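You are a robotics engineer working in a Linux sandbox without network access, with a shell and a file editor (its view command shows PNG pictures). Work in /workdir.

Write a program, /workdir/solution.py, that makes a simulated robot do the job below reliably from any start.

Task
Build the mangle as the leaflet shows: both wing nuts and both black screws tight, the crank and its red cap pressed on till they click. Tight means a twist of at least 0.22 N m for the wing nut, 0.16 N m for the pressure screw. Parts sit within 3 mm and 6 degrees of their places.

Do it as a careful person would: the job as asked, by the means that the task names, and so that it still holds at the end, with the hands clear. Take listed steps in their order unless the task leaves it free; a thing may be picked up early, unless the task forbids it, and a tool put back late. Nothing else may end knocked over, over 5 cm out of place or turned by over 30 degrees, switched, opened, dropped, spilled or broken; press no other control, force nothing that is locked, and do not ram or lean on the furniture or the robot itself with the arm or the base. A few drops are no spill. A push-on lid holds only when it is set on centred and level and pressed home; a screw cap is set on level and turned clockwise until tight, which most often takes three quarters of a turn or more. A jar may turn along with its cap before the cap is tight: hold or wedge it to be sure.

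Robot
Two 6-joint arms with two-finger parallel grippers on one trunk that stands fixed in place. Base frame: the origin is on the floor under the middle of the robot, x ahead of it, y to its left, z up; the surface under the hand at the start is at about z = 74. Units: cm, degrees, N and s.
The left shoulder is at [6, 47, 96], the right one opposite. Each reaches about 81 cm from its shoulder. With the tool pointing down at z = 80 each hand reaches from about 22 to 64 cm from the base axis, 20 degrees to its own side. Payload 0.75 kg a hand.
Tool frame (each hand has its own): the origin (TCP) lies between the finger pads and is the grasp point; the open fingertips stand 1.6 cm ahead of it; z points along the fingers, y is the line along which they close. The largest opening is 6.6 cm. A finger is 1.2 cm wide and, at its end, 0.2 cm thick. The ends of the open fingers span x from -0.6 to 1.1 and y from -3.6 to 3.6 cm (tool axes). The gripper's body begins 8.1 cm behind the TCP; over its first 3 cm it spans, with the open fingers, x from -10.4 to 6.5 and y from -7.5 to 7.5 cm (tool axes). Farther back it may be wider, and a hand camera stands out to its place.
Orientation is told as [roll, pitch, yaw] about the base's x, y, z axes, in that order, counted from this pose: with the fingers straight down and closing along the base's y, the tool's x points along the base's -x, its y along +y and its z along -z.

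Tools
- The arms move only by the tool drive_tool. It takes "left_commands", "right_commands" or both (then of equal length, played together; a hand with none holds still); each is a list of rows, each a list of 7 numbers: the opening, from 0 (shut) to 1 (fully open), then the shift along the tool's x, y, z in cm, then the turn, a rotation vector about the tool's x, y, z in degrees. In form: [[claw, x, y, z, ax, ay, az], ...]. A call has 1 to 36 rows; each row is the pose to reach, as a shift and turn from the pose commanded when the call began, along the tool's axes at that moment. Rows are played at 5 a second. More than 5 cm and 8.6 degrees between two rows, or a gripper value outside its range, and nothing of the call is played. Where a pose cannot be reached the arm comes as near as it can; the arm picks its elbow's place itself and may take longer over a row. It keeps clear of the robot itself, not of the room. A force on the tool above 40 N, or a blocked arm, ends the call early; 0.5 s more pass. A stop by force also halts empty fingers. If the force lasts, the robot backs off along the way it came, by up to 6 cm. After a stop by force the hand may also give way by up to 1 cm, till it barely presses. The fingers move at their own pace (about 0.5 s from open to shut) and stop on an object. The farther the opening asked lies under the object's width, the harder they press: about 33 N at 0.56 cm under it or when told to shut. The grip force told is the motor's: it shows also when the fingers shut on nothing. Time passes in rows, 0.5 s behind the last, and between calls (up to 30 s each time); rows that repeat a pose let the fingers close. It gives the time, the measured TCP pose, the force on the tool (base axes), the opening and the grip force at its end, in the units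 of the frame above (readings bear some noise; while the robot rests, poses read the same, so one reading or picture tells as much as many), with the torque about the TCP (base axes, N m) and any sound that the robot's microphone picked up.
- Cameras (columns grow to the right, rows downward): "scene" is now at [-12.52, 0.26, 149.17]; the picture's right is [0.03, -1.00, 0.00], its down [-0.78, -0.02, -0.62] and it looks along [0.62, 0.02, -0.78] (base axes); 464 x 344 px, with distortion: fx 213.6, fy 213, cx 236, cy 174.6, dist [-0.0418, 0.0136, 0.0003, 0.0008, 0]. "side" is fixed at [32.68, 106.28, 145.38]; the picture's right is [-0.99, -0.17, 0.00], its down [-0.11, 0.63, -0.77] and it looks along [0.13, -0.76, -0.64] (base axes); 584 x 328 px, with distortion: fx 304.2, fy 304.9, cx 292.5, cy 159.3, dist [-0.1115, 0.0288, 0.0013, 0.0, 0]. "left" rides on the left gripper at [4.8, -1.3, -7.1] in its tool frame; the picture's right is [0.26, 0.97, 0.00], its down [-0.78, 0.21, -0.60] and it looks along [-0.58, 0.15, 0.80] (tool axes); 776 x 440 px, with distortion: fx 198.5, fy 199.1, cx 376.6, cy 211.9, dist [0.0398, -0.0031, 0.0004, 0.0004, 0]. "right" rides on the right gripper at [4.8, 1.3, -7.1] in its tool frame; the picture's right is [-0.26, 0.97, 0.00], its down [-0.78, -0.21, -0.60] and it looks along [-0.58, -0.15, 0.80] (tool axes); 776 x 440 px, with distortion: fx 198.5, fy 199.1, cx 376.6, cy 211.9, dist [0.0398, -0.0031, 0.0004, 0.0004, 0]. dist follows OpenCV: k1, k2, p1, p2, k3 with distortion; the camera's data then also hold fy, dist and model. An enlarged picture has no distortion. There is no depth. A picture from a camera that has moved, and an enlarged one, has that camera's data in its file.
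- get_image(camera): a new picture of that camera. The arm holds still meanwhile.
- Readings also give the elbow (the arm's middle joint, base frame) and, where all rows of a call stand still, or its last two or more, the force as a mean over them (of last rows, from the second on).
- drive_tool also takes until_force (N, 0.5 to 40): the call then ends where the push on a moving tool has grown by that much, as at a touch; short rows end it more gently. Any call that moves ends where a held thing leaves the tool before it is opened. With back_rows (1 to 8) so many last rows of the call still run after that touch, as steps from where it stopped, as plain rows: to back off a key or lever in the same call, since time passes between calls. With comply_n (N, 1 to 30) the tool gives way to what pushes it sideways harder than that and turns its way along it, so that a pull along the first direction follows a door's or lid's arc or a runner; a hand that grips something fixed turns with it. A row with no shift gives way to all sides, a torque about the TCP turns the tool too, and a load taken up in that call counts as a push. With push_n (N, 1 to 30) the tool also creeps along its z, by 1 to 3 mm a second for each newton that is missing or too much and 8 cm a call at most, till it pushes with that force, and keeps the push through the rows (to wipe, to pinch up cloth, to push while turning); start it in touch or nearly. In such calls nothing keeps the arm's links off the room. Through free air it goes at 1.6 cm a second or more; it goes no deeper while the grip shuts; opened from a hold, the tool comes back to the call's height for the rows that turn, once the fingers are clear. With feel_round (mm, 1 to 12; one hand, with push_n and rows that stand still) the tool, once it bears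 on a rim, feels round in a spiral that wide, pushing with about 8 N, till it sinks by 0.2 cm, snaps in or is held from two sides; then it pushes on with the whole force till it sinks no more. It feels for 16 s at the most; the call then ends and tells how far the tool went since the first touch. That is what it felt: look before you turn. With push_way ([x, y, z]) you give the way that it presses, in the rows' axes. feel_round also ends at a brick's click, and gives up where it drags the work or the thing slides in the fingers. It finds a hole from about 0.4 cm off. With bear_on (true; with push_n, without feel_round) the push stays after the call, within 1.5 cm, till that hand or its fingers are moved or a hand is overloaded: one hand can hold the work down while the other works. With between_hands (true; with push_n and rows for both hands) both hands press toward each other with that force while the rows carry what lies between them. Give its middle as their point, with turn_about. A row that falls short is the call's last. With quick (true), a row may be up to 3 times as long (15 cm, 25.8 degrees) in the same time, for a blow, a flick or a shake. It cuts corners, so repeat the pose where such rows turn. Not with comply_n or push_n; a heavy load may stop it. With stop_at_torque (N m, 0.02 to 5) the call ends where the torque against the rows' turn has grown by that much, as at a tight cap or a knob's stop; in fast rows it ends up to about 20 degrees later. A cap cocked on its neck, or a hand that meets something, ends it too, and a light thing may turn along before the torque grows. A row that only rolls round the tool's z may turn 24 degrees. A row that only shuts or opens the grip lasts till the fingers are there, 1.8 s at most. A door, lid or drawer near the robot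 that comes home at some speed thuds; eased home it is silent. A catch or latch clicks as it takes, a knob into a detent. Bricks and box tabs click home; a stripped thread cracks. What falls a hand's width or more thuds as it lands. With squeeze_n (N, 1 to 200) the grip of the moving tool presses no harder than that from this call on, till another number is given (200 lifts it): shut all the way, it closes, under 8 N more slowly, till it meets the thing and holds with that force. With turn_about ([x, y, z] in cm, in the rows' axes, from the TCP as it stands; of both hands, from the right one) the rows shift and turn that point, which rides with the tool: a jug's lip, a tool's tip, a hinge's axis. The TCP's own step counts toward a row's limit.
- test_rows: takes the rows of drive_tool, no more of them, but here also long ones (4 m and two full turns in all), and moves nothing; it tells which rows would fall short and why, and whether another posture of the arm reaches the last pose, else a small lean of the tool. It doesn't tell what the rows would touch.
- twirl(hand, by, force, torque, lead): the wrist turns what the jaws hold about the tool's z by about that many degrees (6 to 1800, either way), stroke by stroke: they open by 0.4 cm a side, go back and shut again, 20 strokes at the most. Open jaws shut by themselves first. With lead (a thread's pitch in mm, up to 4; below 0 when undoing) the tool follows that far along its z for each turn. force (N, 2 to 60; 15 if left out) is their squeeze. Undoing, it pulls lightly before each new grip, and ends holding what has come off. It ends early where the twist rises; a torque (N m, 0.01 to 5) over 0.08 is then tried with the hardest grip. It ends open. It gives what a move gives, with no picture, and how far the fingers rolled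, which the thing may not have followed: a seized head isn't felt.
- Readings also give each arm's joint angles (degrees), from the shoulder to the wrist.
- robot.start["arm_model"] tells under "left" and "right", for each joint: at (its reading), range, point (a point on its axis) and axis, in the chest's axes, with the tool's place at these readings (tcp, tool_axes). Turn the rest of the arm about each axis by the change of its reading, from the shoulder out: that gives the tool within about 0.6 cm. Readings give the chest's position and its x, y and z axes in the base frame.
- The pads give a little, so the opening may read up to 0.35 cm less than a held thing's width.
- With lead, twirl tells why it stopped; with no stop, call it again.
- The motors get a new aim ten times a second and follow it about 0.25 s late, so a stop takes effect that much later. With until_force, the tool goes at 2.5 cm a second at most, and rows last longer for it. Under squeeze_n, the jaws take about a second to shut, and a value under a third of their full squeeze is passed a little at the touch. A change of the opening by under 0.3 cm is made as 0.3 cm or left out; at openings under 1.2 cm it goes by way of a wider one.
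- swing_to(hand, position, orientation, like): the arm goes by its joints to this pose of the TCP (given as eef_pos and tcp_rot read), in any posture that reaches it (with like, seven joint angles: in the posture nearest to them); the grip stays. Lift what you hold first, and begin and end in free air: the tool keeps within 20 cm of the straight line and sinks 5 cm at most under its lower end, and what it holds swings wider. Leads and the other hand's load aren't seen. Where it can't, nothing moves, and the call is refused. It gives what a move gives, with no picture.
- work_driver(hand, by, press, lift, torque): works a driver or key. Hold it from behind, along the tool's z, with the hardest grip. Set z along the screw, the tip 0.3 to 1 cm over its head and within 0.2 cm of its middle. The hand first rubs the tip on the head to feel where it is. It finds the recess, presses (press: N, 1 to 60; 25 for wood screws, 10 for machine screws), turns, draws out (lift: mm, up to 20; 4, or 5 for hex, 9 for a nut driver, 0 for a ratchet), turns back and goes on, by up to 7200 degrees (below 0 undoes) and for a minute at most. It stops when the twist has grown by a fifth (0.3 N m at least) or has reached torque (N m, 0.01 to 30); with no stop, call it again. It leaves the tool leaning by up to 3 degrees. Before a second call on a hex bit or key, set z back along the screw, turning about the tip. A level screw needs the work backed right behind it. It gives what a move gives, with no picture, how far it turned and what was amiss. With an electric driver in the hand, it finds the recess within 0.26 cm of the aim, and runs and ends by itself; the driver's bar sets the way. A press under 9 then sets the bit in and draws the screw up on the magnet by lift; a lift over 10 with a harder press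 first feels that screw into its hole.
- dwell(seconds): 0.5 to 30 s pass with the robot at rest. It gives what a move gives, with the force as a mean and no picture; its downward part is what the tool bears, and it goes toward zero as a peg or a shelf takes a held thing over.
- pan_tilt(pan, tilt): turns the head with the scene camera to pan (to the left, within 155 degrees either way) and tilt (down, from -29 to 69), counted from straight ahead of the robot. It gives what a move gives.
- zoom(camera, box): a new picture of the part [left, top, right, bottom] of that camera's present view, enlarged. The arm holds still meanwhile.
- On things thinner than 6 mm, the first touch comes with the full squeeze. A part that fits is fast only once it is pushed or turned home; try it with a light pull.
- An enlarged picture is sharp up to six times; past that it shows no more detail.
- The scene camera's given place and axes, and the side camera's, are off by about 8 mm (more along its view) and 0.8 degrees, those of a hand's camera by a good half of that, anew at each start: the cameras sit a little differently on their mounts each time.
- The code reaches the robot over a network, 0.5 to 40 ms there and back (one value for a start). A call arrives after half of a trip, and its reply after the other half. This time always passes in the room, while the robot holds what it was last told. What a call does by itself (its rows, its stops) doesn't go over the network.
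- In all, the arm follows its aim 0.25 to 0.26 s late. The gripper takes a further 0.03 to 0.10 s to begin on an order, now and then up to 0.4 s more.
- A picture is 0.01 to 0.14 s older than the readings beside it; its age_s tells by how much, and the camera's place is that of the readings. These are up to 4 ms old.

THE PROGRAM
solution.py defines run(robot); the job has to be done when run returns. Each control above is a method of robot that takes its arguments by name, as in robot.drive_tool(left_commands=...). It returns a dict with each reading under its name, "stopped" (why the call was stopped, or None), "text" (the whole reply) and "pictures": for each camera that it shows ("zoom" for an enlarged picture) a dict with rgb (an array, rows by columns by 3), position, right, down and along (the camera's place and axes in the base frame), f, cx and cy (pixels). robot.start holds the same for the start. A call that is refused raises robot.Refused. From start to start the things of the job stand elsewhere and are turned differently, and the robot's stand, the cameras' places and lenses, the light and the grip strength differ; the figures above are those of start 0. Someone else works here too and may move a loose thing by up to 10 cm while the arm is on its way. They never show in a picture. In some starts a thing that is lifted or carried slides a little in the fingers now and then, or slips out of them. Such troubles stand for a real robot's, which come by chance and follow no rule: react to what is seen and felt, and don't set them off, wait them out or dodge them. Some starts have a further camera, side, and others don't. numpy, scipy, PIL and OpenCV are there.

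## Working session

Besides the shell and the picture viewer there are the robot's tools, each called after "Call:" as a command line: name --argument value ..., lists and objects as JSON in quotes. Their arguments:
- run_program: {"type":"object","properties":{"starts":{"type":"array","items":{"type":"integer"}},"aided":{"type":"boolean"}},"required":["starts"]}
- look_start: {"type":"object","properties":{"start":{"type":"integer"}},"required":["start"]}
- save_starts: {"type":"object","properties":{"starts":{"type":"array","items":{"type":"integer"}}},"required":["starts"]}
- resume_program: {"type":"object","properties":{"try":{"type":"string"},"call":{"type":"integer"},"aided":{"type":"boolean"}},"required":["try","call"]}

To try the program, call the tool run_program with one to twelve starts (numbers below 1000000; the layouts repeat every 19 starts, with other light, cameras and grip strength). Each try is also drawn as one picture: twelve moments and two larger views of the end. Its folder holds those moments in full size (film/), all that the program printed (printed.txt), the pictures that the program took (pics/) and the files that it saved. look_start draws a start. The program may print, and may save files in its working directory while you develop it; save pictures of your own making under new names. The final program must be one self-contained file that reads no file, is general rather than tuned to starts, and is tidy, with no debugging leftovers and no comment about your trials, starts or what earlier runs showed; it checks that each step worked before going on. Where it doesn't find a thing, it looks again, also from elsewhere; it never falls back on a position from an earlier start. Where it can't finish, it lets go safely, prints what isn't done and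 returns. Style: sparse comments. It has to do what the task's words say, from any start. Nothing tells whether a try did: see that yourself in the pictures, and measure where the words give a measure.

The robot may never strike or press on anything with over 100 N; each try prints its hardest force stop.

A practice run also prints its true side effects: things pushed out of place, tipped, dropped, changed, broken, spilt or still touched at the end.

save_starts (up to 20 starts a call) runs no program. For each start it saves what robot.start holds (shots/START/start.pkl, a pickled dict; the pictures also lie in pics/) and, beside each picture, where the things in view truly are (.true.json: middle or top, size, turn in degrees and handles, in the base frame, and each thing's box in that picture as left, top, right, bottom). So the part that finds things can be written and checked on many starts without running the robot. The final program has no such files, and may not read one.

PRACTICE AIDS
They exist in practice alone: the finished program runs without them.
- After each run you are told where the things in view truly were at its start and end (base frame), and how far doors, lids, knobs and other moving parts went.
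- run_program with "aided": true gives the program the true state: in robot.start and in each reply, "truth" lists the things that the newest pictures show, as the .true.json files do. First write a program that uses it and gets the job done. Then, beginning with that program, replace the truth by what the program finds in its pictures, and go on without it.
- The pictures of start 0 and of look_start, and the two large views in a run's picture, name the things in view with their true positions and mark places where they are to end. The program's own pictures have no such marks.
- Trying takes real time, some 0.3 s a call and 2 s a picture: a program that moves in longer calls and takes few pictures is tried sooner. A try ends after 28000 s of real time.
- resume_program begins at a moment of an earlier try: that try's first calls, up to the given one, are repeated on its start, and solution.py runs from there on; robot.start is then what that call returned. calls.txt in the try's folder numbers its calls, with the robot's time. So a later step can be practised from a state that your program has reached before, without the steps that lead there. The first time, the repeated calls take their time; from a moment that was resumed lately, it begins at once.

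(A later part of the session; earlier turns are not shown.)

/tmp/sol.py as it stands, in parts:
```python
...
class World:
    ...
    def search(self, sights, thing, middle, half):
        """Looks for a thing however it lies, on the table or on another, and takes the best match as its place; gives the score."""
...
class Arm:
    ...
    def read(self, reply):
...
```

```bash
cd /workdir/dev; python an.py 076 | cut -c1-260 | grep -v "^[0-9]* [a-z ]* S0\.[4-9][0-9]/0\.[0-3][0-9]$" | head -230
```

```text
===== 076_start35
29 shift top bar by left tilt 0 to 0 span 2.6 2.6 =prepare@44
44 shift pan by right 24 tilt 0 to 0 span 0.3 0.3
62 pan 15 S0.63/0.13 =put_pan@87
87 walk [57.87 21.13 -101.35] reach -9.5 goal [43. 21.13 -105. ] 3.4 w-11.3 w1.8 w1.3 w4.0 =walk_frame@144
144 brass h5.2 miss[-0.09 -0.37 0.2 ] S0.62/0.06
174 brass h4.4 S0.66/0.07
206 drive roller 19 S0.73/0.17
232 blue roller 15 locate 0.30 n 373[-0.1 0.02 0.11]<48> locate 0.39 n 365[0. 0.05 -0.06]<50> S0.85/0.19
254 red 24 h0.4 S0.59/0.15
282 red 24 h0.4 spot[0.00, 0.00]<61> |recover red bearing near [38.93 -5.6 74. ] |search red bearing 0.67 [40.52 -15.37 74. ] [-0. 0. 1.] |search red bearing 0.77 [40.55 -15.38 74. ] [0. 0. 1.] [(418, 1.0, 0. |search red bearing 0.77 [40.55 -15.38 74. ] [0. 0.
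291 shift red by right tilt 0 to 0 span 3.8 3.8
307 red h0.4 S0.60/0.09 =put_red@334
334 shift spring by right 12 tilt 0 to 0 span 1.9 1.9 holds0.6[0.25 -0.24 -2.83]<74>
349 spring S0.52/1.00<81> S0.59/1.29<83> S0.60/0.27
378 shift spring by right tilt 0 to 0 span 1.9 1.9
395 spring S0.63/0.49<94>
418 button 24 miss[0.36 0.02 0.16] holds0.74[0.12 0. -5.21]<99> rub-0.39 S0.68/0.19
445 shift button by right tilt 0 to 0 span 2.2 2.2 holds0.63[0.27 -0.16 2.79]<103>
460 button holds0.64[-0.12 -0.15 2.56]<106> S0.68/0.17 =put_buttons@484
484 top bar S0.71/0.12 =put_bar@514
514 shift wing nut by right 24 tilt 0 to 0 span 3.4 3.4 spot[0.40, 0.47]<118>
529 wing nut rub-0.18 rub-0.59 turns 6.13 
618 shift wing nut by right 12 tilt 0 to 0 span 1.6 1.6
636 wing nut turns 6.13 =put_nuts@718
718 carry by left 54 spot[0.43, 0.40]<132> rub-0.67 S0.58/0.16 turns 4.04 
785 carry by right 45 S0.61/0.15 turns 3.99 =put_screws@848
848 board h0.2 rub-0.67 S0.60/0.19
881 board h0.2 rub-0.38 S0.69/0.25 =put_boards@910
910 crank 30 shaft0.42[0.04 6.38] rub-0.41 rub-0.65 p6 p9 snap p12
946 shift cap by right 45 tilt 0 to 0 span 2.1 2.1
961 cap 20 holds0.71[0.11 0.02 -2.58]<174> shaft0.49[-0.1 6.42] rub-0.5 p6 p9 snap p12 =put_cap@987 B-1:0.03 B1:-0.24 cage cage B-1:0.10 B1:-0.28 cage B-1:0.23 B1:-0.35 cage cage B-1:0.20 B1:-0.35 cage cage B-1:0.21 B1:-0.26 cage cage B-1:0.09 B1:-0.30 cage B-
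===== 076_start36
30 shift top bar by left tilt 0 to 0 span 2.6 2.6 holds0.65[-0.29 0.15 -0.6 ]<9> =prepare@46
46 shift pan by left 35 tilt 0 to 0 span 0.3 0.3
66 pan 15 locate 0.57 n 741[0.13 0.08 -0.3 ]<12> S0.49/0.55<17> =put_pan@90
90 walk [47.58 34.93 -90.37] reach -4.1 goal [41. 32.93 -100. ] 4.2 w-10.3 w-11.4 w-0.5 w1.1 w1.8 w1.6 w2.1 w2.9 w3.3 w2.8
244 walk [41.03 33.52 -98.4 ] reach 3.3 goal [41.03 33.52 -98.4 ] 3.3 =walk_frame@244
244 brass h5.2 S0.62/0.05
272 brass h4.4 S0.70/0.08
299 drive roller 19 S0.68/0.12
325 blue roller 15 locate 0.31 n 407[-0.02 0.08 0.06]<62> S0.87/0.36
350 shift red by left 24 tilt 0 to 0 span 3.8 3.8
363 red h0.4 {SLIP} |recover red bearing near [32.4 10.56 74. ] |search red bearing 0.74 [32.7 12.38 74. ] [-0. -0. 1.] |search red bearing 0.82 [32.75 12.65 74. ] [-0. -0. 1.] [(383, 1.0, 0. |search red bearing 0.82 [32.75 12.65 74. ] [-0. -0. 1.] [(383, 1.0,
378 red h0.4 S0.50/0.29
405 red 12 h0.4 S0.54/0.14 =put_red@435
457 spring {SLIP} |recover spring near [32.94 -1.62 74. ] |search spring 0.38 [35.29 10.15 74.97] [-1. -0. -0.] |search spring 0.57 [35.15 7.22 74.97] [-1. 0. -0.] [(37, -0.0, 1.0), ( |search spring 0.57 [35.15 7.22 74.97] [-1. 0. -0.] [(37, -0.0, 1.0), (
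475 shift spring by left tilt 90 to 90 span 1.9 1.9 |search spring 0.61 [29.42 2.89 74.97] [-1. -0. 0.] [(46, 0.0, 1.0), (4 |search spring 0.61 [29.42 2.89 74.97] [-1. -0. 0.] [(46, 0.0, 1.0), (4
493 shift spring by right tilt 90 to 90 span 1.9 1.9 spot[0.44, 0.33]<101> |search spring 0.52 [29.71 6.2 74.97] [-1. -0. 0.] [(28, 0.0, 1.0), (27 |search spring 0.52 [29.71 6.2 74.97] [-1. -0. 0.] [(28, 0.0, 1.0), (27
513 shift spring by right 35 tilt 90 to 0 span 1.9 1.9 spot[0.44, 0.31]<105> |search spring 0.71 [29.61 6.15 74. ] [0. 0. 1.] [(89, 1.0, 0.0), (88, |search spring 0.71 [29.61 6.15 74. ] [0. 0. 1.] [(89, 1.0, 0.0), (88, 
554 button miss[-0.53 0.13 -0.29] holds0.66[-0.09 -0.06 3.45]<118> rub-0.62 S0.62/0.25
580 button holds0.63[0.08 -0.13 -4.86]<125> rub-0.51 S0.63/0.07 =put_buttons@605
605 top bar S0.70/0.18 =put_bar@632
632 shift wing nut by left 24 tilt 0 to 0 span 3.4 3.4
645 wing nut turns 6.18 
733 wing nut turns 6.12 =put_nuts@816
816 carry by left 24 rub-0.29 S0.56/0.13 turns 4.00 
882 carry by left 35 miss[0.43 0.11 0.25] holds0.48[0.04 0.05 -5.1 ]<159> S0.60/0.16 turns 3.99 =put_screws@951
951 board h0.2 S0.60/0.27
978 board h0.2 S0.67/0.25 =put_boards@1006
1006 shift crank by right tilt 0 to 0 span 2.4 2.3
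1022 crank 20 shaft0.35[-0.11 6.32] p6 p9 p12 p15 snap p18
1059 shift cap by left tilt 0 to 0 span 2.1 2.1
1076 cap 20 shaft0.54[-0.18 6.43] snap =put_cap@1102 B-1:0.02 B1:-0.18
===== 076_start37
29 shift top bar by left tilt 0 to 0 span 2.6 2.6 =prepare@47
47 shift pan by right 12 tilt 0 to 0 span 0.3 0.3 holds0.38[-0.09 -0.01 -0.2 ]<11>
64 pan 15 S0.56/0.16 =put_pan@91
91 walk [53.58 20. -101.54] reach -6.2 goal [44. 22. -100.] 3.2 w-4.9 w-2.5 w3.0 =walk_frame@137
137 brass h5.2 S0.59/0.08
163 brass 12 h3.8 miss[0.08 0.09 0.36] S0.60/0.05
194 drive roller 19 locate 0.33 n 95[0. 0. 0.]<39> S0.69/0.11
221 blue roller 15 locate 0.35 n 338[-0.06 -0.08 0.08]<46> locate 0.39 n 374[-0.04 0.06 -0.02]<48> S0.89/0.28
244 red 12 h0.4 S0.52/0.25
270 red 24 h0.4 S0.50/0.06 =put_red@297
297 shift spring by right tilt 0 to 0 span 1.9 1.9
312 spring
323 spring spot[0.00, 0.01]<69> |recover spring near [34.12 -1.15 74. ] |search spring 0.71 [33.26 -6.21 74. ] [-0. -0. 1.] |search spring 0.68 [33.36 -6.35 74. ] [-0. -0. 1.] [(79, 1.0, 0.0), (7 |search spring 0.68 [33.36 -6.35 74. ] [-0. -0. 1.] [(79, 1.0, 0
332 spring 12
342 spring 12 S0.63/0.25
366 shift spring by right tilt 0 to 0 span 1.9 1.9
408 button 24 holds0.67[0. -0.03 -3.03]<91> rub-0.4 S0.65/0.34
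432 shift button by right tilt 0 to 0 span 2.2 2.2
446 button holds0.69[-0.05 -0.1 -4.99]<100> S0.71/0.33 =put_buttons@468
468 top bar S0.72/0.12 =put_bar@494
494 shift wing nut by right 24 tilt 0 to 0 span 1.6 1.7 holds0.39[-0.08 0.02 -0.38]<113>
509 wing nut spot[0.41, 0.40]<114> holds0.58[-0.29 -0.02 -0.17]<116> turns 6.18 
597 shift wing nut by right tilt 0 to 0 span 3.4 3.4
614 wing nut turns 6.15 =put_nuts@702
702 carry by left 45 spot[0.47, 0.45]<126> holds0.5[0.11 -0.21 -3.28]<128> S0.62/0.17 turns 4.00 
767 carry by right 45 rub-0.11 S0.63/0.15 turns 4.04 =put_screws@842
842 board h0.2 rub-0.37 rub-0.43 holds0.7[0.01 0.07 -4.59]<147> rub-0.19 rub-0.56 S0.61/0.19
884 board h0.2 rub-0.45 S0.67/0.16 =put_boards@911
911 crank 30 holds0.56[-0.05 0.03 0.95]<162> shaft0.35[-0.06 6.38] rub-0.85 p6 p9 snap p12
944 cap 30 shaft0.57[-0.1 6.44] rub-0.42 p6 p9 p12 snap p15 =put_cap@974 B-1:-0.37 B1:-0.30 cage B-1:-0.38 B1:-0.15 cage cage B-1:-0.01 B1:-0.35 cage B-1:-0.38 B1:-0.15 cage cage B-1:0.06 B1:-0.28 cage B-1:-0.10 B1:-0.10
===== 076_start48
29 shift top bar by left tilt 0 to 0 span 2.6 2.6 =prepare@43
43 shift pan by right 24 tilt 0 to 0 span 0.3 0.3
59 pan 15 S0.64/0.21 =put_pan@86
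86 walk [52.82 17.83 -81.93] reach -7.5 goal [42. 19.83 -100. ] 3.1 w-7.7 w-5.6 w3.4 =walk_frame@130
130 brass h5.2 S0.57/0.04
158 brass 12 h3.8 S0.64/0.06
187 drive roller 15 locate 0.36 n 300[0. 0. 0.]<39> S0.69/0.64<44>
212 blue roller 15 {SLIP} |recover blue roller near [44.89 46.65 76.8 ] |search blue roller 0.64 [44.83 46.01 76. ] [0. -0. 1.] |search blue roller 0.63 [44.26 46.04 76.8 ] [-0. -0. 1.] [(221, 1.0, 2 |search blue roller 0.63 [44.26 46.04 76.8 ] [-0. -0. 1.] [(
233 blue roller 15 miss[-0.35 -0.06 -0.08] locate 0.37 n 308[-0.01 -0.05 0.01]<50> S0.85/0.38
259 shift red by left tilt 0 to 0 span 3.8 3.8
261 shift red by right 24 tilt 0 to 0 span 3.8 3.8
277 red h0.4 S0.51/0.30
307 red 12 h0.4 S0.50/0.22 =put_red@337
337 spring 24 miss[-0.45 0.05 -0.2 ] S0.64/0.07
364 shift spring by right tilt 0 to 0 span 1.9 1.9 miss[-0.36 -0.11 -0.36]
405 button 24 holds0.72[0.07 0.06 -3.43]<91> rub-0.39 S0.65/0.33
430 shift button by right tilt 0 to 0 span 2.2 2.2
447 button holds0.62[-0.07 -0.03 3.35]<100> S0.57/0.25 =put_buttons@470
470 top bar S0.72/0.13 =put_bar@499
499 shift wing nut by right 24 tilt 0 to 0 span 1.6 1.7 spot[0.47, 0.46]<112> {SLIP} |recover wing nut near [44.43 0.77 74. ] |search wing nut 0.71 [42.84 -3. 74.8 ] [-0.34 -0.94 0. ] |search wing nut 0.76 [42.7 -2.89 74.8 ] [-0.34 -0.94 0. ] [(142, -0.0, |sea
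517 shift wing nut by right tilt 90 to 90 span 1.3 2.0 holds0.27[-0.29 -0.27 17.74]<116> |search wing nut 0.67 [32.58 -1.76 74.8 ] [-0.34 -0.94 -0. ] [(125, -0. |search wing nut 0.67 [32.58 -1.76 74.8 ] [-0.34 -0.94 -0. ] [(125, -0.
534 shift wing nut by right 45 tilt 90 to 0 span 3.2 3.3 {SLIP} |recover wing nut near [32.34 -1.61 74. ] |search wing nut 0.51 [33.55 0.28 74.8 ] [-0.34 -0.94 -0. ] |search wing nut 0.53 [33.27 0.41 74.8 ] [-0.34 -0.94 0. ] [(50, 0.0, 0 |search wing nut 0.53 
548 shift wing nut by left tilt 90 to 90 span 1.3 2.0 holds0.41[0.24 -0.14 -3.24]<123> |search wing nut 0.53 [32.55 -1.78 74.8 ] [-0.34 -0.94 0. ] [(54, 0.0, |search wing nut 0.53 [32.55 -1.78 74.8 ] [-0.34 -0.94 0. ] [(54, 0.0, 
570 shift wing nut by right 45 tilt 90 to 0 span 3.2 3.3 |search wing nut 0.39 [29.97 0.03 74. ] [0. 0. 1.] [(21, 1.0, 0.0), (18 |search wing nut 0.39 [29.97 0.03 74. ] [0. 0. 1.] [(21, 1.0, 0.0), (18
587 shift wing nut by left tilt 0 to 0 span 3.4 3.4 spot[0.21, 0.11]<129> |recover wing nut near [29.97 0.03 74. ] |search wing nut 0.52 [30.7 -0.44 74.8 ] [-0.34 0.94 -0. ] |search wing nut 0.52 [30.52 -0.51 74.8 ] [-0.34 0.94 0. ] [(60, -0.0, |search wing nu
597 shift wing nut by left tilt 90 to 90 span 1.3 2.0 spot[0.38, 0.43]<132> holds0.38[-0.11 0.47 -6.76]<133> |search wing nut 0.43 [33.59 -1.66 74.8 ] [-0.34 -0.94 0. ] [(33, 0.0, |search wing nut 0.43 [33.59 -1.66 74.8 ] [-0.34 -0.94 0. ] [(33, 0.0, 
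614 shift wing nut by right 35 tilt 90 to 0 span 3.2 3.3 |search wing nut 0.59 [34.45 -2.16 74.8 ] [-0.34 -0.94 0. ] [(96, 0.0, |search wing nut 0.59 [34.45 -2.16 74.8 ] [-0.34 -0.94 0. ] [(96, 0.0, 
628 shift wing nut by right 35 tilt 90 to 0 span 3.2 3.3 |recover wing nut near [32.78 -2.26 74. ] |search wing nut 0.49 [34.31 -0.6 74. ] [-0. 0. 1.] |search wing nut 0.51 [34.36 -0.57 74. ] [0. -0. 1.] [(80, 1.0, 0.0), |search wing nut 0.51 [34.36 -0.57 74. 
643 shift wing nut by left tilt 0 to 0 span 1.6 1.7 holds0.51[0.05 0.32 -0.9 ]<143>
657 wing nut holds0.34[-0.01 0.01 -0.07]<146> holds0.34[-0.01 0.01 -0.05]<148> turns 6.10 
734 shift wing nut by right 12 tilt 0 to 0 span 1.6 1.6
750 wing nut spot[0.41, 0.43]<151> turns 6.11 =put_nuts@838
838 carry by left 35 spot[0.40, 0.34]<156> |recover screw near [46.92 -10.47 74.6 ] |search screw 0.54 [46.75 -9.71 74.6 ] [0. 0. 1.] |search screw 0.44 [46.89 -9.81 74.6 ] [0. 0. 1.] [(23, 1.0, 0.6), (21, |search screw 0.44 [46.89 -9.81 74.6 ] [0. 0. 1.] [(23
848 carry by left 35 spot[0.44, 0.39]<160> holds0.52[0.06 0.05 -4.54]<162> S0.60/0.08 turns 4.00 
911 carry by right 35 spot[0.48, 0.38]<168> holds0.37[0.06 -0. 3.14]<170> holds0.52[-0.22 0.04 -3.62]<172> S0.59/0.13 turns 4.00 =put_screws@975
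975 board h0.2 S0.65/0.10
1005 board h0.2 rub-0.44 S0.69/0.16 =put_boards@1031
1031 crank 20 shaft0.39[0.04 6.47] rub-0.66 p6 p9 p12 p15 snap p18
1067 cap 30 shaft0.63[0.01 6.44] rub-0.23 rub-0.58 rub-0.34 rub-0.63 rub-0.34 rub-0.59 holds0.61[0.04 -0. -4.24]<205> rub-0.24 rub-0.53 rub-0.18 rub-0.52 holds0.65[0.63 -0.05 -32.86]<207>
1144 cap 20 holds0.79[0.09 -0.03 -5.58]<210> shaft0.47[-0.06 6.42] rub-0.34 snap p6 =put_cap@1171 B-1:0.37 B1:0.35 cage B-1:-0.26 B1:-0.16 cage cage B-1:-0.12 B1:-0.04
===== 076_start52
30 shift top bar by left tilt 0 to 0 span 2.6 2.6 =prepare@46
46 shift pan by right 35 tilt 0 to 0 span 0.3 0.3 holds0.26[0. 0.04 0.26]<11>
62 shift pan by left 12 tilt 0 to 0 span 0.3 0.3 {SLIP} |recover pan near [31.6 35.84 74. ] |search pan 0.82 [36.68 31.91 74. ] [-0. 0. 1.] |search pan 0.81 [36.56 31.91 74. ] [-0. -0. 1.] [(435, 1.0, 0.0), (435 |search pan 0.81 [36.56 31.91 74. ] [-0. -0. 1.]
80 shift pan by left tilt 0 to 0 span 0.3 0.3
95 pan 15 S0.62/0.26 =put_pan@120
120 walk [53.86 31.67 -89.1 ] reach -6.5 goal [47. 30.67 -110. ] 3.8
120 shift red by left 12 tilt 0 to 0 span 3.8 3.8 holds0.58[-0.15 -0.03 -3. ]<24>
150 walk [53.47 29.34 -82.03] reach -7.9 goal [43. 30.34 -100. ] 5.2
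150 shift brass by left tilt 0 to 0 span 3.8 3.8 w-12.4
192 walk [49.22 28.06 -63.23] reach -13.8 goal [43. 30.06 -95. ] 4.1 w5.0 =walk_frame@207
207 brass h5.2 S0.71/0.04
234 brass h4.4 S0.77/0.06
263 drive roller 15 S0.65/0.14
293 blue roller 15 S0.86/0.30
316 red h0.4 S0.63/0.32
342 red 24 h0.4 S0.58/0.07 =put_red@370
370 spring S0.56/0.73<83> S0.68/0.37
395 spring 12 S0.56/0.14
420 button S0.26/0.00<96> S0.24/0.00<98> |recover button near [43.67 40.46 74. ] |search button 0.00 [43.67 40.46 74. ] [0. 0. 1.] |search button 0.00 [43.67 40.46 74. ] [0. 0. 1.] |search button 0.72 [35.59 -2.33 74. ] [0. -0. 1.] |search button 0.82 [36.28 -
462 button 24 {SLIP} |recover button near [35.86 -1.97 74. ] |search button 0.76 [41.15 -2.09 75.5 ] [0. 0. -1.] |search button 0.78 [41.18 -2.15 75.5 ] [0. 0. -1.] [(221, -1.0, 1.5), |search button 0.78 [41.18 -2.15 75.5 ] [0. 0. -1.] [(221, -1.0, 1.5),
480 shift button by right 35 tilt 180 to 90 span 2.2 2.2 |search button 0.81 [35.07 3.97 75.1 ] [-1. -0. -0.] [(211, -0.0, 1.1), |search button 0.81 [35.07 3.97 75.1 ] [-1. -0. -0.] [(211, -0.0, 1.1),
501 shift button by left 35 tilt 90 to 0 span 2.2 2.2 |search button 0.80 [38.69 1.53 74. ] [-0. 0. 1.] [(187, 1.0, 0.0), (18 |search button 0.80 [38.69 1.53 74. ] [-0. 0. 1.] [(187, 1.0, 0.0), (18
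520 button holds0.64[0.11 -0.13 -5.02]<114> rub-0.42 S0.63/0.33
544 button 12 holds0.72[0.09 -0.04 -4.46]<121> rub-0.26 S0.71/0.39 =put_buttons@569
569 top bar {SLIP} |recover top bar near [44.51 80.64 74. ] |search top bar 0.45 [46.36 75.88 74. ] [0. 0. 1.] |search top bar 0.49 [45.74 75.77 75.7 ] [-0. 0. 1.] [(225, 1.0, 1.7), |search top bar 0.49 [45.74 75.77 75.7 ] [-0. 0. 1.] [(225, 1.0, 1.7), |search
590 top bar S0.72/0.15 =put_bar@618
618 shift wing nut by left 24 tilt 0 to 0 span 3.4 3.4
631 wing nut rub-0.21 rub-0.56 turns 6.12 
720 shift wing nut by left tilt 0 to 0 span 1.6 1.7
738 wing nut turns 6.12 =put_nuts@818
818 carry by left 35 spot[0.00, 0.49]<152> holds0.5[-0.01 -0.12 -2.51]<154> S0.60/0.11 turns 4.00 
880 carry by right 62 spot[0.00, 0.46]<160> S0.55/0.20 turns 3.97 =put_screws@938
938 board h0.2 rub-0.33 rub-0.57 S0.56/0.07
971 shift board by left 12 tilt 0 to 0 span 5.8 5.8
986 board h0.2 S0.62/0.13 =put_boards@1015
1015 crank 20 shaft0.40[-0.05 6.51] p6 p9 p12 p15 p18 p6 p9 snap p12
1057 shift cap by left 24 tilt 0 to 0 span 2.1 2.1
1076 cap 20 holds0.77[0.13 0.11 -5.82]<196> shaft0.53[-0.01 6.41] snap p6 =put_cap@1104 B-1:-0.35 B1:-0.30 cage B-1:-0.35 B1:-0.05 cage cage B-1:0.10 B1:-0.35 cage B-1:0.19 B1:0.20
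===== 076_start59
29 shift top bar by left tilt 0 to 0 span 2.6 2.6 miss[-0.2 0.43 -0.17] =prepare@46
46 shift pan by right 35 tilt 0 to 0 span 0.3 0.3
49 shift pan by right 35 tilt 0 to 0 span 0.3 0.3
65 pan 15 locate 0.39 n 440[-0.1 0.01 0.12]<17> S0.65/0.27 =put_pan@90
90 walk [54.48 20.5 -93.95] reach -6.3 goal [42. 20.5 -105. ] 3.9 w-5.4 w-1.2 w0.0
134 shift red by left tilt 0 to 0 span 3.8 3.8 miss[-0.06 0.03 -0.36]
164 walk [44.58 19.29 -71.11] reach -1.3 goal [42. 21.29 -95. ] 3.6 w3.7 =walk_frame@179
179 brass h5.2 S0.54/0.09
206 brass 12 h3.8 S0.56/0.04
236 drive roller 19 locate 0.39 n 106[0. 0. 0.]<46> S0.69/0.10
260 blue roller 15 {SLIP} |recover blue roller near [50.68 47.74 76.8 ] |search blue roller 0.60 [49.31 47.32 76.8 ] [0. -0. 1.] |search blue roller 0.62 [49.19 47.26 76.8 ] [0. 0. 1.] [(209, 1.0, 2.8 |search blue roller 0.62 [49.19 47.26 76.8 ] [0. 0. 1.] [(2
278 blue roller 15 locate 0.31 n 438[0.04 0.09 0.04]<57> locate 0.39 n 373[-0. -0.02 -0.06]<59> S0.93/0.32
302 red h0.4 S0.52/0.32
329 red 12 h0.4 holds0.62[0.17 0.28 -4.3 ]<72> S0.48/0.28 =put_red@358
358 shift spring by right tilt 0 to 0 span 1.9 1.9
374 spring miss[-0.31 0.05 -0.24] S0.54/0.26
402 shift spring by right tilt 0 to 0 span 1.9 1.9 holds0.6[0.19 0.21 -4.92]<87>
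417 spring holds0.61[-0.04 0.1 -3.55]<90> S0.51/0.19
441 button 24 {SLIP} |recover button near [31.69 -12.25 74. ] |search button 0.79 [36.4 -12.75 75.5 ] [0. 0. -1.] |search button 0.82 [36.34 -12.95 75.5 ] [0. -0. -1.] [(273, -1.0, 1. |search button 0.82 [36.34 -12.95 75.5 ] [0. -0. -1.] [(273, -1.0, 1.
458 shift button by right 35 tilt 180 to 90 span 2.2 2.2 |search button 0.78 [31.41 -2.39 75.1 ] [-1. 0. 0.] [(177, -0.0, 1.1), |search button 0.78 [31.41 -2.39 75.1 ] [-1. 0. 0.] [(177, -0.0, 1.1), 
477 shift button by right tilt 90 to 47 span 2.2 2.2 |search button 0.76 [31.33 -2.43 74.31] [-0.73 -0. 0.68] [(152, 0.68, 0 |search button 0.76 [31.33 -2.43 74.31] [-0.73 -0. 0.68] [(152, 0.68, 0
496 button 24 holds0.68[0.2 -0.06 -3.2 ]<108> S0.65/0.24
521 button 24 holds0.7[0.04 0.05 -3.21]<117> S0.63/0.32 =put_buttons@545
545 top bar S0.68/0.14 =put_bar@574
574 shift wing nut by right 35 tilt 0 to 0 span 3.4 3.4 spot[0.38, 0.48]<127>
589 wing nut {SLIP} |recover wing nut near [30.71 -3.44 74. ] |search wing nut 0.47 [31.35 -2.18 74. ] [0. 0. 1.] |search wing nut 0.53 [31.34 -2.17 74. ] [-0. -0. 1.] [(58, 1.0, 0.0), |search wing nut 0.53 [31.34 -2.17 74. ] [-0. -0. 1.] [(58, 1.0, 0.0), 
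609 wing nut turns 6.12 
688 shift wing nut by right 24 tilt 0 to 0 span 1.6 1.7
707 wing nut turns 6.12 =put_nuts@792
792 carry by right 35 spot[0.47, 0.48]<144> locate 0.54 n 758[0.26 0.05 -0.1 ]<145> holds0.59[0.23 -0.12 -2.37]<146> S0.60/0.12
819 carry by left 1 holds0.37[-0.1 -0.21 -1.34]<154> holds0.38[-0. -0.01 0.09]<156> S0.49/0.12 turns 4.00 
884 carry by right 35 spot[0.00, 0.45]<160> S0.59/0.13 locate 0.39 n 902[0.11 0.05 0.02]<167> turns 3.99 =put_screws@946
946 board h0.2 rub-0.62 S0.59/0.16
974 board h0.2 S0.68/0.11 =put_boards@999
999 shift crank by right tilt 0 to 0 span 2.4 2.3
1015 crank 30 shaft0.40[0.11 6.35] p6 p9 p12 p15 snap p18
1049 shift cap by left 35 tilt 0 to 0 span 2.1 2.1
1063 cap 20 holds0.79[0.05 0.09 -5.86]<196> shaft0.52[0.02 6.42] p6 p9 p12 snap p15 =put_cap@1093 B-1:0.31 B1:0.34 cage B-1:0.35 B1:0.34 cage B-1:0.36 B1:0.34 cage B-1:0.36 B1:0.34 cage B-1:0.34 B1:0.15 cage cage B-1:0.33 B1:0.25 cage B-1:0.24 B1:0.24 cage B-1
===== 076_start71
30 shift top bar by left tilt 0 to 0 span 2.6 2.6 =prepare@47
47 shift pan by right 24 tilt 0 to 0 span 0.3 0.3
64 shift pan by left 12 tilt 0 to 0 span 0.3 0.3
67 shift pan by left 12 tilt 0 to 0 span 0.3 0.3 {SLIP} |recover pan near [50.48 6.99 74. ] |search pan 0.41 [44.19 8.96 74. ] [-0. 0. 1.] |search pan 0.60 [43.9 11.49 75.7 ] [-0. 0. 1.] [(109, 1.0, 1.7), (69, |search pan 0.60 [43.9 11.49 75.7 ] [-0. 0. 1.] [(
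84 shift pan by left 21 tilt 21 to 0 span 0.3 0.3
100 pan 15 {SLIP} |recover pan near [38.42 31.74 74. ] |search pan 0.45 [45.5 31.12 74. ] [-0. -0. 1.] |search pan 0.52 [44.99 31.4 75.7 ] [-0. 0. 1.] [(93, 1.0, 1.7), (93, 1 |search pan 0.52 [44.99 31.4 75.7 ] [-0. 0. 1.] [(93, 1.0, 1.7), (93, 1 |search perch
121 pan 15 S0.68/0.17 =put_pan@147
147 walk [53.8 31.27 -89.15] reach -6.2 goal [41. 32.27 -100. ] 4.7 w-3.4
159 shift red by left 12 tilt 0 to 0 span 3.8 3.8 holds0.54[0.02 0.08 -3.35]<34>
189 walk [52.06 28.29 -87. ] reach -3.8 goal [47. 30.29 -105. ] 3.8
189 shift brass by left tilt 0 to 0 span 3.8 3.8 w3.3 w3.3
249 walk [46.85 31.55 -108.79] reach 3.8 goal [46. 30.55 -110. ] 4.7 w3.3 w4.2 w5.3 =walk_frame@292
292 brass h5.2 spot[0.47, 0.45]<51> S0.62/0.09
319 brass h4.4 S0.66/0.09
347 drive roller 15 locate 0.33 n 350[0. 0. 0.]<66> S0.63/0.27
```

View /workdir/runs/076_start48/film.png

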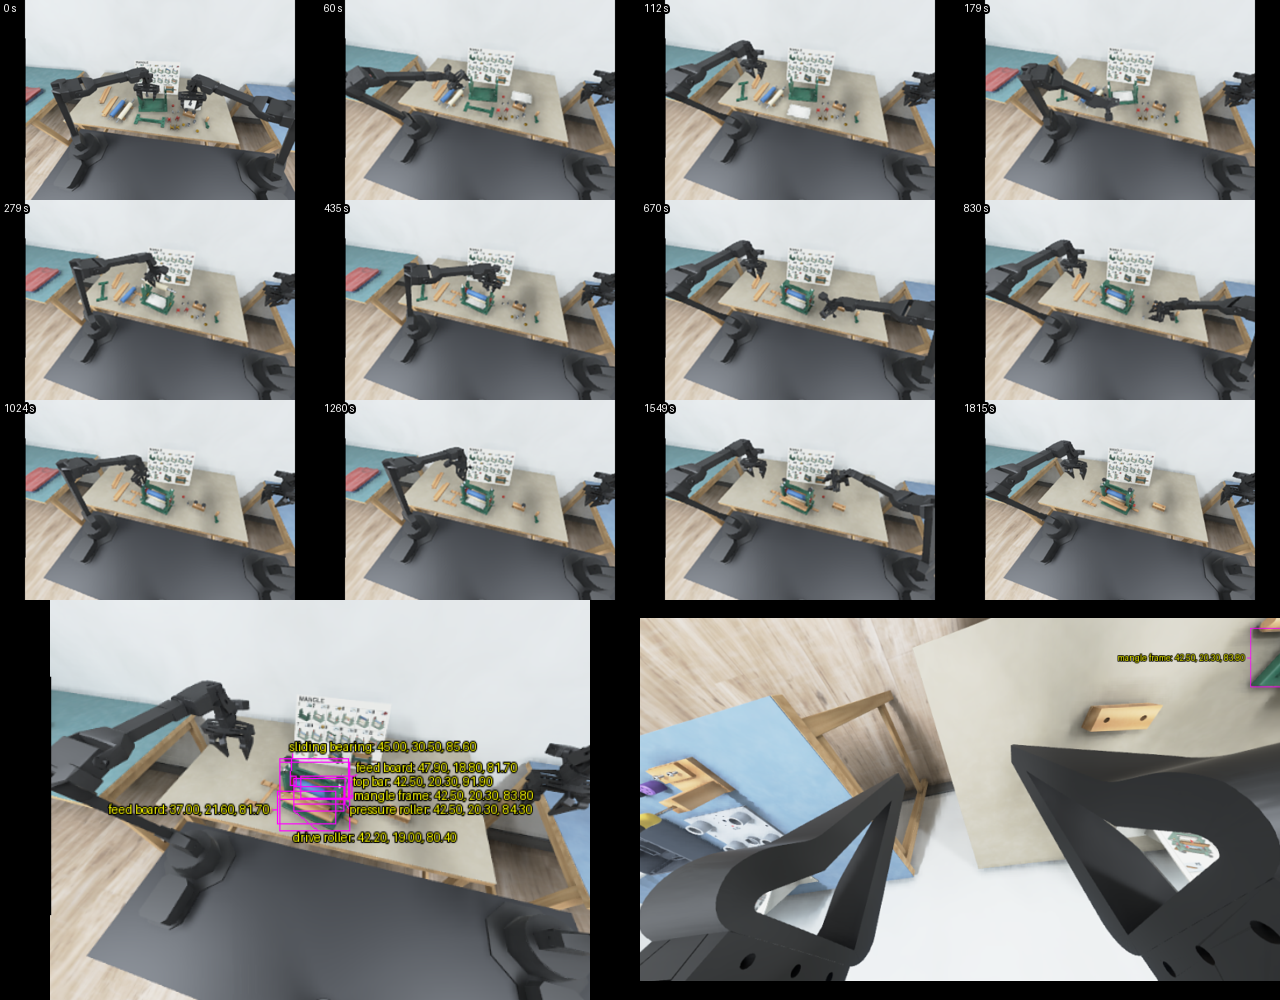

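```bash
cd /workdir/dev; for s in 59 48 52 35 36 37 71; do echo "== $s"; grep stack ../runs/076_start$s/log.txt | tail -1 | cut -d'|' -f2- | sed 's/ | /|/g' | cut -c1-700; done; python an.py 076 | grep -o "=put_cap.*" ; python an.py 076_start52 | grep "^420" | cut -c1-900; awk -F'[][ ]' '$2>=420 && $2<=464' ../runs/076_start52/log.txt | grep -v "lower\|stack" | cut -c1-210
```

```text
== 59
 drip pan -0.09 -0.11 2.60 t0|drive roller 1.29 0.17 6.40 t90|pressure rolle 0.10 0.01 10.30 t90|top bar 0.00 0.00 17.90 t0|brass bearing -10.52 0.05 5.70 t0|sliding bearin -10.41 -0.04 11.60 t1|coil spring 10.51 0.05 13.50 t1|spring button 10.51 0.05 15.00 t1|feed board 0.10 5.71 7.70 t0|brass bearing 10.61 0.06 5.70 t0|sliding bearin 10.52 -0.05 11.60 t1|coil spring -10.52 0.05 13.50 t1|spring button -10.52 0.05 15.00 t1|feed board -0.01 -5.61 7.70 t0|wing nut -10.45 -3.05 18.80 t0
== 48
 drip pan -0.07 -0.12 2.60 t0|drive roller 1.33 0.02 6.40 t90|pressure rolle 0.00 0.00 10.30 t90|top bar 0.00 0.00 17.90 t0|brass bearing -10.53 0.06 5.70 t0|sliding bearin -10.50 -0.04 11.60 t1|coil spring -10.50 -0.04 13.50 t1|spring button -10.48 -0.14 15.10 t1|feed board 0.15 5.60 7.70 t0|brass bearing 10.43 -0.08 5.70 t0|sliding bearin 10.45 -0.18 11.60 t1|coil spring 10.55 -0.15 13.50 t1|spring button 10.55 -0.15 15.10 t1|feed board 0.07 -5.65 7.70 t0|wing nut -10.46 -3.12 18.80 t0
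== 52
 drip pan -0.09 -0.11 2.60 t0|drive roller 1.22 -0.05 6.40 t90|pressure rolle 0.01 -0.10 10.30 t90|top bar -0.10 -0.01 17.90 t0|brass bearing -10.57 -0.09 5.70 t0|sliding bearin -10.48 0.02 11.60 t1|coil spring -10.48 0.02 13.50 t1|spring button -10.49 0.12 15.10 t1|feed board 0.01 5.64 7.70 t0|brass bearing 10.47 0.08 5.70 t0|sliding bearin 10.47 0.08 11.60 t1|coil spring 10.47 0.08 13.50 t1|spring button 10.46 0.18 15.10 t1|feed board 0.10 -5.73 7.70 t0|wing nut 10.50 3.10 18.80 t0
== 35
 drip pan -0.19 -0.12 2.60 t0|drive roller 1.20 0.05 6.40 t90|pressure rolle -0.20 -0.02 10.30 t90|top bar -0.10 -0.01 17.90 t0|brass bearing -10.59 0.11 5.70 t0|sliding bearin -10.59 0.11 11.60 t2|coil spring -10.59 0.11 13.50 t2|spring button -10.62 0.31 15.00 t2|feed board -0.09 5.63 7.70 t0|brass bearing 10.38 -0.04 5.70 t0|sliding bearin 10.38 -0.04 11.60 t0|coil spring 10.38 -0.04 13.50 t0|spring button 10.39 -0.13 15.00 t0|feed board -0.00 -5.74 7.70 t0|wing nut -10.61 -3.02 18.80 t0
== 36
 drip pan -0.10 -0.02 2.60 t0|drive roller 1.22 -0.01 6.40 t90|pressure rolle -0.02 0.10 10.30 t90|top bar -0.08 -0.11 17.90 t0|brass bearing -10.62 -0.06 5.70 t0|sliding bearin -10.52 -0.05 11.60 t0|coil spring -10.42 -0.03 13.50 t0|spring button -10.42 -0.03 15.00 t0|feed board -0.10 5.75 7.70 t0|brass bearing 10.42 0.03 5.70 t0|sliding bearin 10.42 0.03 11.60 t4|coil spring 10.54 -0.05 13.50 t4|spring button 10.55 -0.15 15.00 t4|feed board 0.00 -5.77 7.70 t0|wing nut -10.53 -3.19 18.80 t0
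== 37
 drip pan -0.09 -0.11 2.60 t0|drive roller 1.31 -0.04 6.40 t90|pressure rolle -0.11 0.09 10.30 t90|top bar 0.00 0.00 17.90 t0|brass bearing -10.57 -0.09 5.70 t0|sliding bearin -10.48 0.02 11.60 t3|coil spring -10.47 -0.08 13.50 t3|spring button -10.37 -0.06 15.00 t3|feed board 0.10 -5.73 7.70 t0|brass bearing 10.48 -0.02 5.70 t0|sliding bearin 10.47 0.08 11.60 t2|coil spring 10.47 0.08 13.50 t2|spring button 10.48 -0.02 15.00 t2|feed board 0.11 5.66 7.70 t0|wing nut -10.50 -3.10 18.80 t0
== 71
 drip pan 0.10 0.02 2.60 t0|drive roller 1.24 -0.02 6.40 t90|pressure rolle -0.02 0.10 10.30 t90|top bar -0.02 0.10 17.90 t0|brass bearing -10.58 0.02 5.70 t0|sliding bearin -10.50 0.14 11.60 t2|coil spring -10.50 0.14 13.50 t2|spring button -10.50 0.14 15.10 t2|feed board 0.10 5.77 7.70 t0|brass bearing 10.46 0.05 5.70 t0|sliding bearin 10.58 -0.02 11.60 t3|coil spring 10.60 -0.12 13.50 t3|spring button 10.50 -0.14 15.00 t3|feed board -0.03 -5.65 7.70 t0|wing nut 10.49 3.04 18.80 t0
=put_cap@987 B-1:0.03 B1:-0.24 cage cage B-1:0.10 B1:-0.28 cage B-1:0.23 B1:-0.35 cage cage B-1:0.20 B1:-0.35 cage cage B-1:0.21 B1:-0.26 cage cage B-1:0.09 B1:-0.30 cage B-1:0.36 B1:0.14 cage cage B-1:0.26 B1:0.09 cage B-1:0.26 B1:-0.04 cage cage B-1:0.23 B1:-0.06
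=put_cap@1102 B-1:0.02 B1:-0.18
=put_cap@974 B-1:-0.37 B1:-0.30 cage B-1:-0.38 B1:-0.15 cage cage B-1:-0.01 B1:-0.35 cage B-1:-0.38 B1:-0.15 cage cage B-1:0.06 B1:-0.28 cage B-1:-0.10 B1:-0.10
=put_cap@1171 B-1:0.37 B1:0.35 cage B-1:-0.26 B1:-0.16 cage cage B-1:-0.12 B1:-0.04
=put_cap@1104 B-1:-0.35 B1:-0.30 cage B-1:-0.35 B1:-0.05 cage cage B-1:0.10 B1:-0.35 cage B-1:0.19 B1:0.20
=put_cap@1093 B-1:0.31 B1:0.34 cage B-1:0.35 B1:0.34 cage B-1:0.36 B1:0.34 cage B-1:0.36 B1:0.34 cage B-1:0.34 B1:0.15 cage cage B-1:0.33 B1:0.25 cage B-1:0.24 B1:0.24 cage B-1:0.06 B1:0.03
=put_cap@1147 B-1:-0.31 B1:-0.40 cage B-1:-0.34 B1:-0.37 cage B-1:0.08 B1:-0.17
420 button S0.26/0.00<96> S0.24/0.00<98> |recover button near [43.67 40.46 74. ] |search button 0.00 [43.67 40.46 74. ] [0. 0. 1.] |search button 0.00 [43.67 40.46 74. ] [0. 0. 1.] |search button 0.72 [35.59 -2.33 74. ] [0. -0. 1.] |search button 0.82 [36.28 -1.86 74.31] [-0.73 0. 0.68] [(198, 0.68, 0. |search button 0.82 [36.28 -1.86 74.31] [-0.73 0. 0.68] [(198, 0.68, 0.
[420 550s] inspect spring 0.56 n 92 off [ 0.02 -0.09 -0.03] [0.96 0.09 0.11] of [0.56] <92>
[420 550s]      truth coil spring off [-0.04  0.05 -0.12] yaw -24.0 tilt 1
[420 550s] seated spring 0.56 off 0.14
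[420 550s] === saved put_springs at call 420
[420 550s] fetch button lean 0 height 0.0
[422 555s] spot button 0.73 edges 0.64 <93>
[427 559s] take button left miss [ 0.02  0.04  0.13  0.13  0.   -0.27] opening 2.24 settle [0.12, 0.15, 0.05]
[430 564s] locate 0.46 n 748 fix [-0.01  0.03  0.04  0.04 -0.   -0.01] <94>
[434 567s] locate 0.49 n 926 fix [-0.02 -0.02  0.01  0.03 -0.01  0.02] <95>
[435 567s] inspect button 0.26 n 159 off [ 0.13 -0.28 -0.41] [ 1.17  0.1  -0.02] of [0.26] <96>
[435 567s] seated button 0.26 off 0.00
[436 567s] locate 0.49 n 955 fix [ 0.    0.01 -0.01  0.02  0.01  0.03] <97>
[437 567s] inspect button 0.24 n 173 off [ 0.09 -0.14 -0.3 ] [ 1.4   0.79 -0.04] of [0.24 0.22 0.24] <98>
[437 567s] seated button 0.24 off 0.00
[437 567s] recover button near [43.67 40.46 74.  ]
[440 572s] search button 0.00 [43.67 40.46 74.  ] [0. 0. 1.]
[442 575s] search button 0.00 [43.67 40.46 74.  ] [0. 0. 1.]
[458 596s] search button 0.72 [35.59 -2.33 74.  ] [ 0. -0.  1.]
[462 600s] search button 0.82 [36.28 -1.86 74.31] [-0.73  0.    0.68] [(198, 0.68, 0.3), (188, 0.68, 0.3), (62, -1.0, 1.5), (62, -1.0, 1.5), (59, 1.0, 0.0)] <99>
[462 600s] search button 0.82 [36.28 -1.86 74.31] [-0.73  0.    0.68] [(198, 0.68, 0.3), (188, 0.68, 0.3), (62, -1.0, 1.5), (62, -1.0, 1.5), (59, 1.0, 0.0)] <100>
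[462 600s] fetch button lean 24 height 0.0
[464 605s] spot button 0.79 edges 0.69 <101>
```

```bash
cd /workdir/dev; grep -A8 "^#42[89] \|^#430 " ../runs/076_start52/texts.txt | grep -v "joint\|elbow\|right_" | cut -c1-220 | head -30; cat > seat.py <<'EOF'
import glob,re,collections,sys
import numpy as np
D=collections.defaultdict(list)
for f in sorted(glob.glob('/workdir/runs/0[6-9]*/log.txt')):
    L=open(f).read().split('\n')
    for i,l in enumerate(L):
        m=re.search(r'\] seated (.*) (\d\.\d\d) off (\S+)',l)
        if m:
            tr=[x for x in L[max(i-3,0):i] if ' truth ' in x]
            D[m[1]].append((float(m[2]),float(m[3]),f.split('/')[-2],l.split(']')[0][1:],tr[-1].split('truth')[1][:60] if tr else ''))
for k,v in D.items():
    ok=sorted(x[0] for x in v if x[1]<0.65)
    print(k,len(v),np.round(ok[:8],2),np.percentile(ok,[10,50]).round(2))
    for x in v:
        if x[0]<0.46 and x[1]<0.65: print('    ',x)
EOF
python seat.py
```

```text
time: 560.0
left_eef_pos: [36.31, -1.17, 80.09]
left_tcp_rot: [0.1, 2.2, -45.6]
left_ft_force: [-0.1, 0.6, -1.6]
left_moment: [-0.02, -0.01, 0.01]
left_opening: 2.17
left_finger_force: 0.0
--
time: 564.5
left_eef_pos: [43.4, 40.81, 96.62]
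left_tcp_rot: [0.0, 2.1, -11.9]
left_ft_force: [1.1, -1.0, 1.4]
left_moment: [0.02, 0.03, 0.02]
left_opening: 0.0
left_finger_force: 13.1
--
#430 get_image {'camera': 'left'} keys=['stopped', 'text', 'taken', 'truth', 'pictures']
taken
time: 565.4
left_eef_pos: [43.3, 40.81, 96.58]
left_tcp_rot: [-0.1, 2.4, -11.9]
left_ft_force: [-0.7, 0.3, -0.2]
left_moment: [0.01, 0.0, 0.02]
left_opening: 0.0
brass bearing 71 [0.1  0.48 0.51 0.54 0.54 0.54 0.54 0.54] [0.54 0.64]
     (0.1, 0.0, '075_start9', '238 316s', '')
pan 36 [0.49 0.55 0.56 0.57 0.57 0.57 0.58 0.58] [0.57 0.64]
drive roller 38 [0.63 0.64 0.64 0.65 0.65 0.66 0.66 0.66] [0.65 0.69]
blue roller 33 [0.82 0.83 0.83 0.83 0.83 0.85 0.85 0.85] [0.83 0.87]
red bearing 54 [0.45 0.46 0.47 0.47 0.48 0.48 0.49 0.5 ] [0.48 0.57]
     (0.45, 0.12, '065_start15', '327 444s', ' sliding bearing off [-0.11  0.22 -0.06] yaw -95.0 tilt 9')
spring 56 [0.45 0.51 0.51 0.53 0.53 0.54 0.54 0.54] [0.54 0.6 ]
     (0.45, 0.15, '062_start9', '421 534s', ' coil spring off [ 0.1  -0.29 -0.08] yaw -65.0 tilt 8')
button 54 [0.24 0.26 0.51 0.57 0.58 0.61 0.62 0.62] [0.61 0.68]
     (0.26, 0.0, '076_start52', '435 567s', '')
     (0.24, 0.0, '076_start52', '437 567s', '')
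top bar 25 [0.63 0.65 0.68 0.68 0.68 0.69 0.69 0.7 ] [0.68 0.71]
screw 55 [0.45 0.45 0.45 0.46 0.47 0.47 0.48 0.48] [0.47 0.56]
     (0.45, 0.2, '062_start7', '968 1299s', '')
     (0.45, 0.12, '072_start21', '820 1123s', '')
     (0.45, 0.05, '074_start43', '982 1364s', '')
board 52 [0.08 0.09 0.53 0.54 0.54 0.54 0.56 0.58] [0.54 0.63]
     (0.09, 0.0, '075_start0', '307 418s', ' feed board off [ 0.38  0.6  -0.47] yaw -93.0 tilt 75')
     (0.08, 0.0, '075_start0', '309 418s', ' feed board off [ 0.38  0.6  -0.47] yaw -93.0 tilt 75')
```

```bash
cd /workdir/dev; for s in 35 59 37; do echo == $s; grep " button -\?1 \|caged\|stack" ../runs/076_start$s/log.txt | awk -F'[][ ]' '$2>960' | python3 -c "
import sys,re
out=[];last=''
for l in sys.stdin:
    if 'stack' in l:
        r=re.search(r'pressure rolle \S+ (\S+)',l); t=re.findall(r'spring button (\S+) (\S+) \S+ (t\d+)',l); last=f'   truth roller {r[1]} '+' '.join(f'{y}/{a}' for x,y,a in sorted(t,key=lambda t:float(t[0])))
        if out and out[-1].startswith('B1'): print(' '.join(out),last); out=[]
    elif 'caged' in l: print('     ',re.sub(r' +',' ',l.split('] ',1)[1].strip())[:100])
    else:
        w=l.split(); out.append(f'B{w[3]}:{w[7]}')
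"; done; cat cage.py
```

```text
== 35
B-1:0.03 B1:-0.24    truth roller 0.07 0.11/t0 -0.33/t6
      caged 1 right 3 [ 0.25 0.54 -0.21] f [-1. -1.2 3.5]
      caged 1 right 7 [ 0.26 0.53 -0.36] f [ 0.4 -2.1 7.9]
B-1:0.10 B1:-0.28    truth roller 0.07 0.11/t0 -0.33/t7
      caged -0.15 0 0.4 [-0.06 0.24 -0.07] o 3.88 3.9
B-1:0.23 B1:-0.35    truth roller 0.07 0.31/t3 -0.43/t6
      caged 1 right 3 [0.22 0.27 0.03] f [-2.2 -4.3 9.9]
      caged 1 right 7 [0.25 0.26 0.02] f [ 1.9 0.5 12.1]
B-1:0.20 B1:-0.35    truth roller 0.07 0.31/t3 -0.43/t6
      caged 1 right 3 [0.21 0.35 0.01] f [ 1.1 -1.6 8.6]
      caged 1 right 7 [ 0.41 0.28 -0.53] f [ 0.9 -0.7 5.1]
B-1:0.21 B1:-0.26    truth roller 0.07 0.31/t3 -0.33/t7
      caged 1 right 3 [ 0.24 0.27 -0.41] f [ 1.1 -0.4 6.2]
      caged 1 right 7 [ 0.27 0.27 -0.43] f [ 0.1 -0.8 9. ]
B-1:0.09 B1:-0.30    truth roller 0.07 0.11/t1 -0.33/t7
      caged -0.22 2 -0.2 [ 0.05 0.17 -0.03] o 3.88 3.6
B-1:0.36 B1:0.14    truth roller -0.12 0.42/t6 0.18/t4
      caged -1 left 3 [-0.08 -0.02 -0.06] f [1.6 0.6 3.9]
      caged -1 left 7 [-0.1 -0.04 -0.09] f [0.9 1.4 8.5]
B-1:0.26 B1:0.09    truth roller -0.02 0.31/t3 0.06/t2
      caged 0.15 0 0.1 [-0.1 -0.04 -0.29] o 3.91 3.5
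B-1:0.26 B1:-0.04    truth roller -0.02 0.31/t3 -0.13/t0
      caged -1 left 3 [-0.12 0.13 -0.07] f [-0.2 0.5 5.6]
      caged -1 left 7 [-0.14 0.14 -0.09] f [0.1 0.7 9.6]
B-1:0.23 B1:-0.06    truth roller -0.02 0.31/t2 -0.13/t0
== 59
B-1:0.31 B1:0.34    truth roller -0.19 0.34/t6 0.35/t7
      caged 0.15 3 -0.5 [ 0.03 -0.25 -0. ] o 3.82 5.0
B-1:0.35 B1:0.34    truth roller -0.19 0.35/t7 0.35/t7
      caged 0.22 0 0.4 [-0.15 -0.15 -0.09] o 3.86 6.3
B-1:0.36 B1:0.34    truth roller -0.19 0.35/t7 0.35/t7
      caged 0.29 1 -0.4 [-0.04 -0.27 0.03] o 3.82 2.8
B-1:0.36 B1:0.34    truth roller -0.09 0.35/t7 0.35/t7
      caged 0.36 2 -0.4 [-0.04 -0.23 0.03] o 3.78 5.1
B-1:0.34 B1:0.15    truth roller -0.09 0.35/t7 0.15/t3
      caged -1 left 3 [-0.18 0.18 0.15] f [1. 2.9 9.2]
      caged -1 left 7 [-0.2 0.18 0.15] f [ 1.7 2.5 13.6]
B-1:0.33 B1:0.25    truth roller -0.09 0.35/t7 0.25/t5
      caged 0.40 0 0.0 [-0.08 -0.21 -0.29] o 3.94 3.1
B-1:0.24 B1:0.24    truth roller 0.01 0.25/t4 0.25/t5
      caged 0.40 0 0.3 [-0.04 -0.22 -0.15] o 3.86 6.5
B-1:0.06 B1:0.03    truth roller 0.01 0.05/t1 0.05/t1
== 37
B-1:-0.37 B1:-0.30    truth roller 0.19 -0.39/t7 -0.22/t5
      caged -0.15 0 -0.0 [-0.07 0.01 -0.17] o 3.92 5.5
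B-1:-0.38 B1:-0.15    truth roller 0.09 -0.39/t7 -0.12/t3
      caged -1 left 3 [-0.06 0.01 -0.03] f [-1.2 0.9 4.3]
      caged -1 left 7 [-0.07 0. -0.06] f [-0.4 1.3 10.4]
B-1:-0.01 B1:-0.35    truth roller 0.09 0.02/t1 -0.32/t7
      caged -0.22 2 0.1 [0.02 0.15 0.21] o 3.67 5.5
B-1:-0.38 B1:-0.15    truth roller 0.19 -0.37/t7 -0.02/t2
      caged -1 left 3 [-0.05 0.08 -0.04] f [-1. 1.1 7.5]
      caged -1 left 7 [-0.06 0.07 -0.06] f [-1.7 1.5 12.3]
B-1:0.06 B1:-0.28    truth roller 0.09 0.04/t0 -0.22/t5
      caged -0.29 0 0.1 [ 0.02 0.09 -0.09] o 3.89 5.8
B-1:-0.10 B1:-0.10    truth roller 0.09 -0.06/t3 -0.02/t2
from job import *
def cage(self, y, skew=0.0, squeeze=10):
        arm, frame, cage = self.left, self.world.frame, grasp(0, y, PRESS_Z + 0.55, skew, 4)
        self.use(arm)
        arm.travel(raised(frame.T @ cage, 9.5), 5.0)
        self.locate(arm)
        goal = frame.T @ cage
        arm.line(raised(goal, 1.0))
        arm.line(goal)
        arm.grip(0, squeeze)
        self.log(f'caged DISTURB {y}')
        arm.grip(5.0)
        arm.line(raised(goal, 9.5))
```

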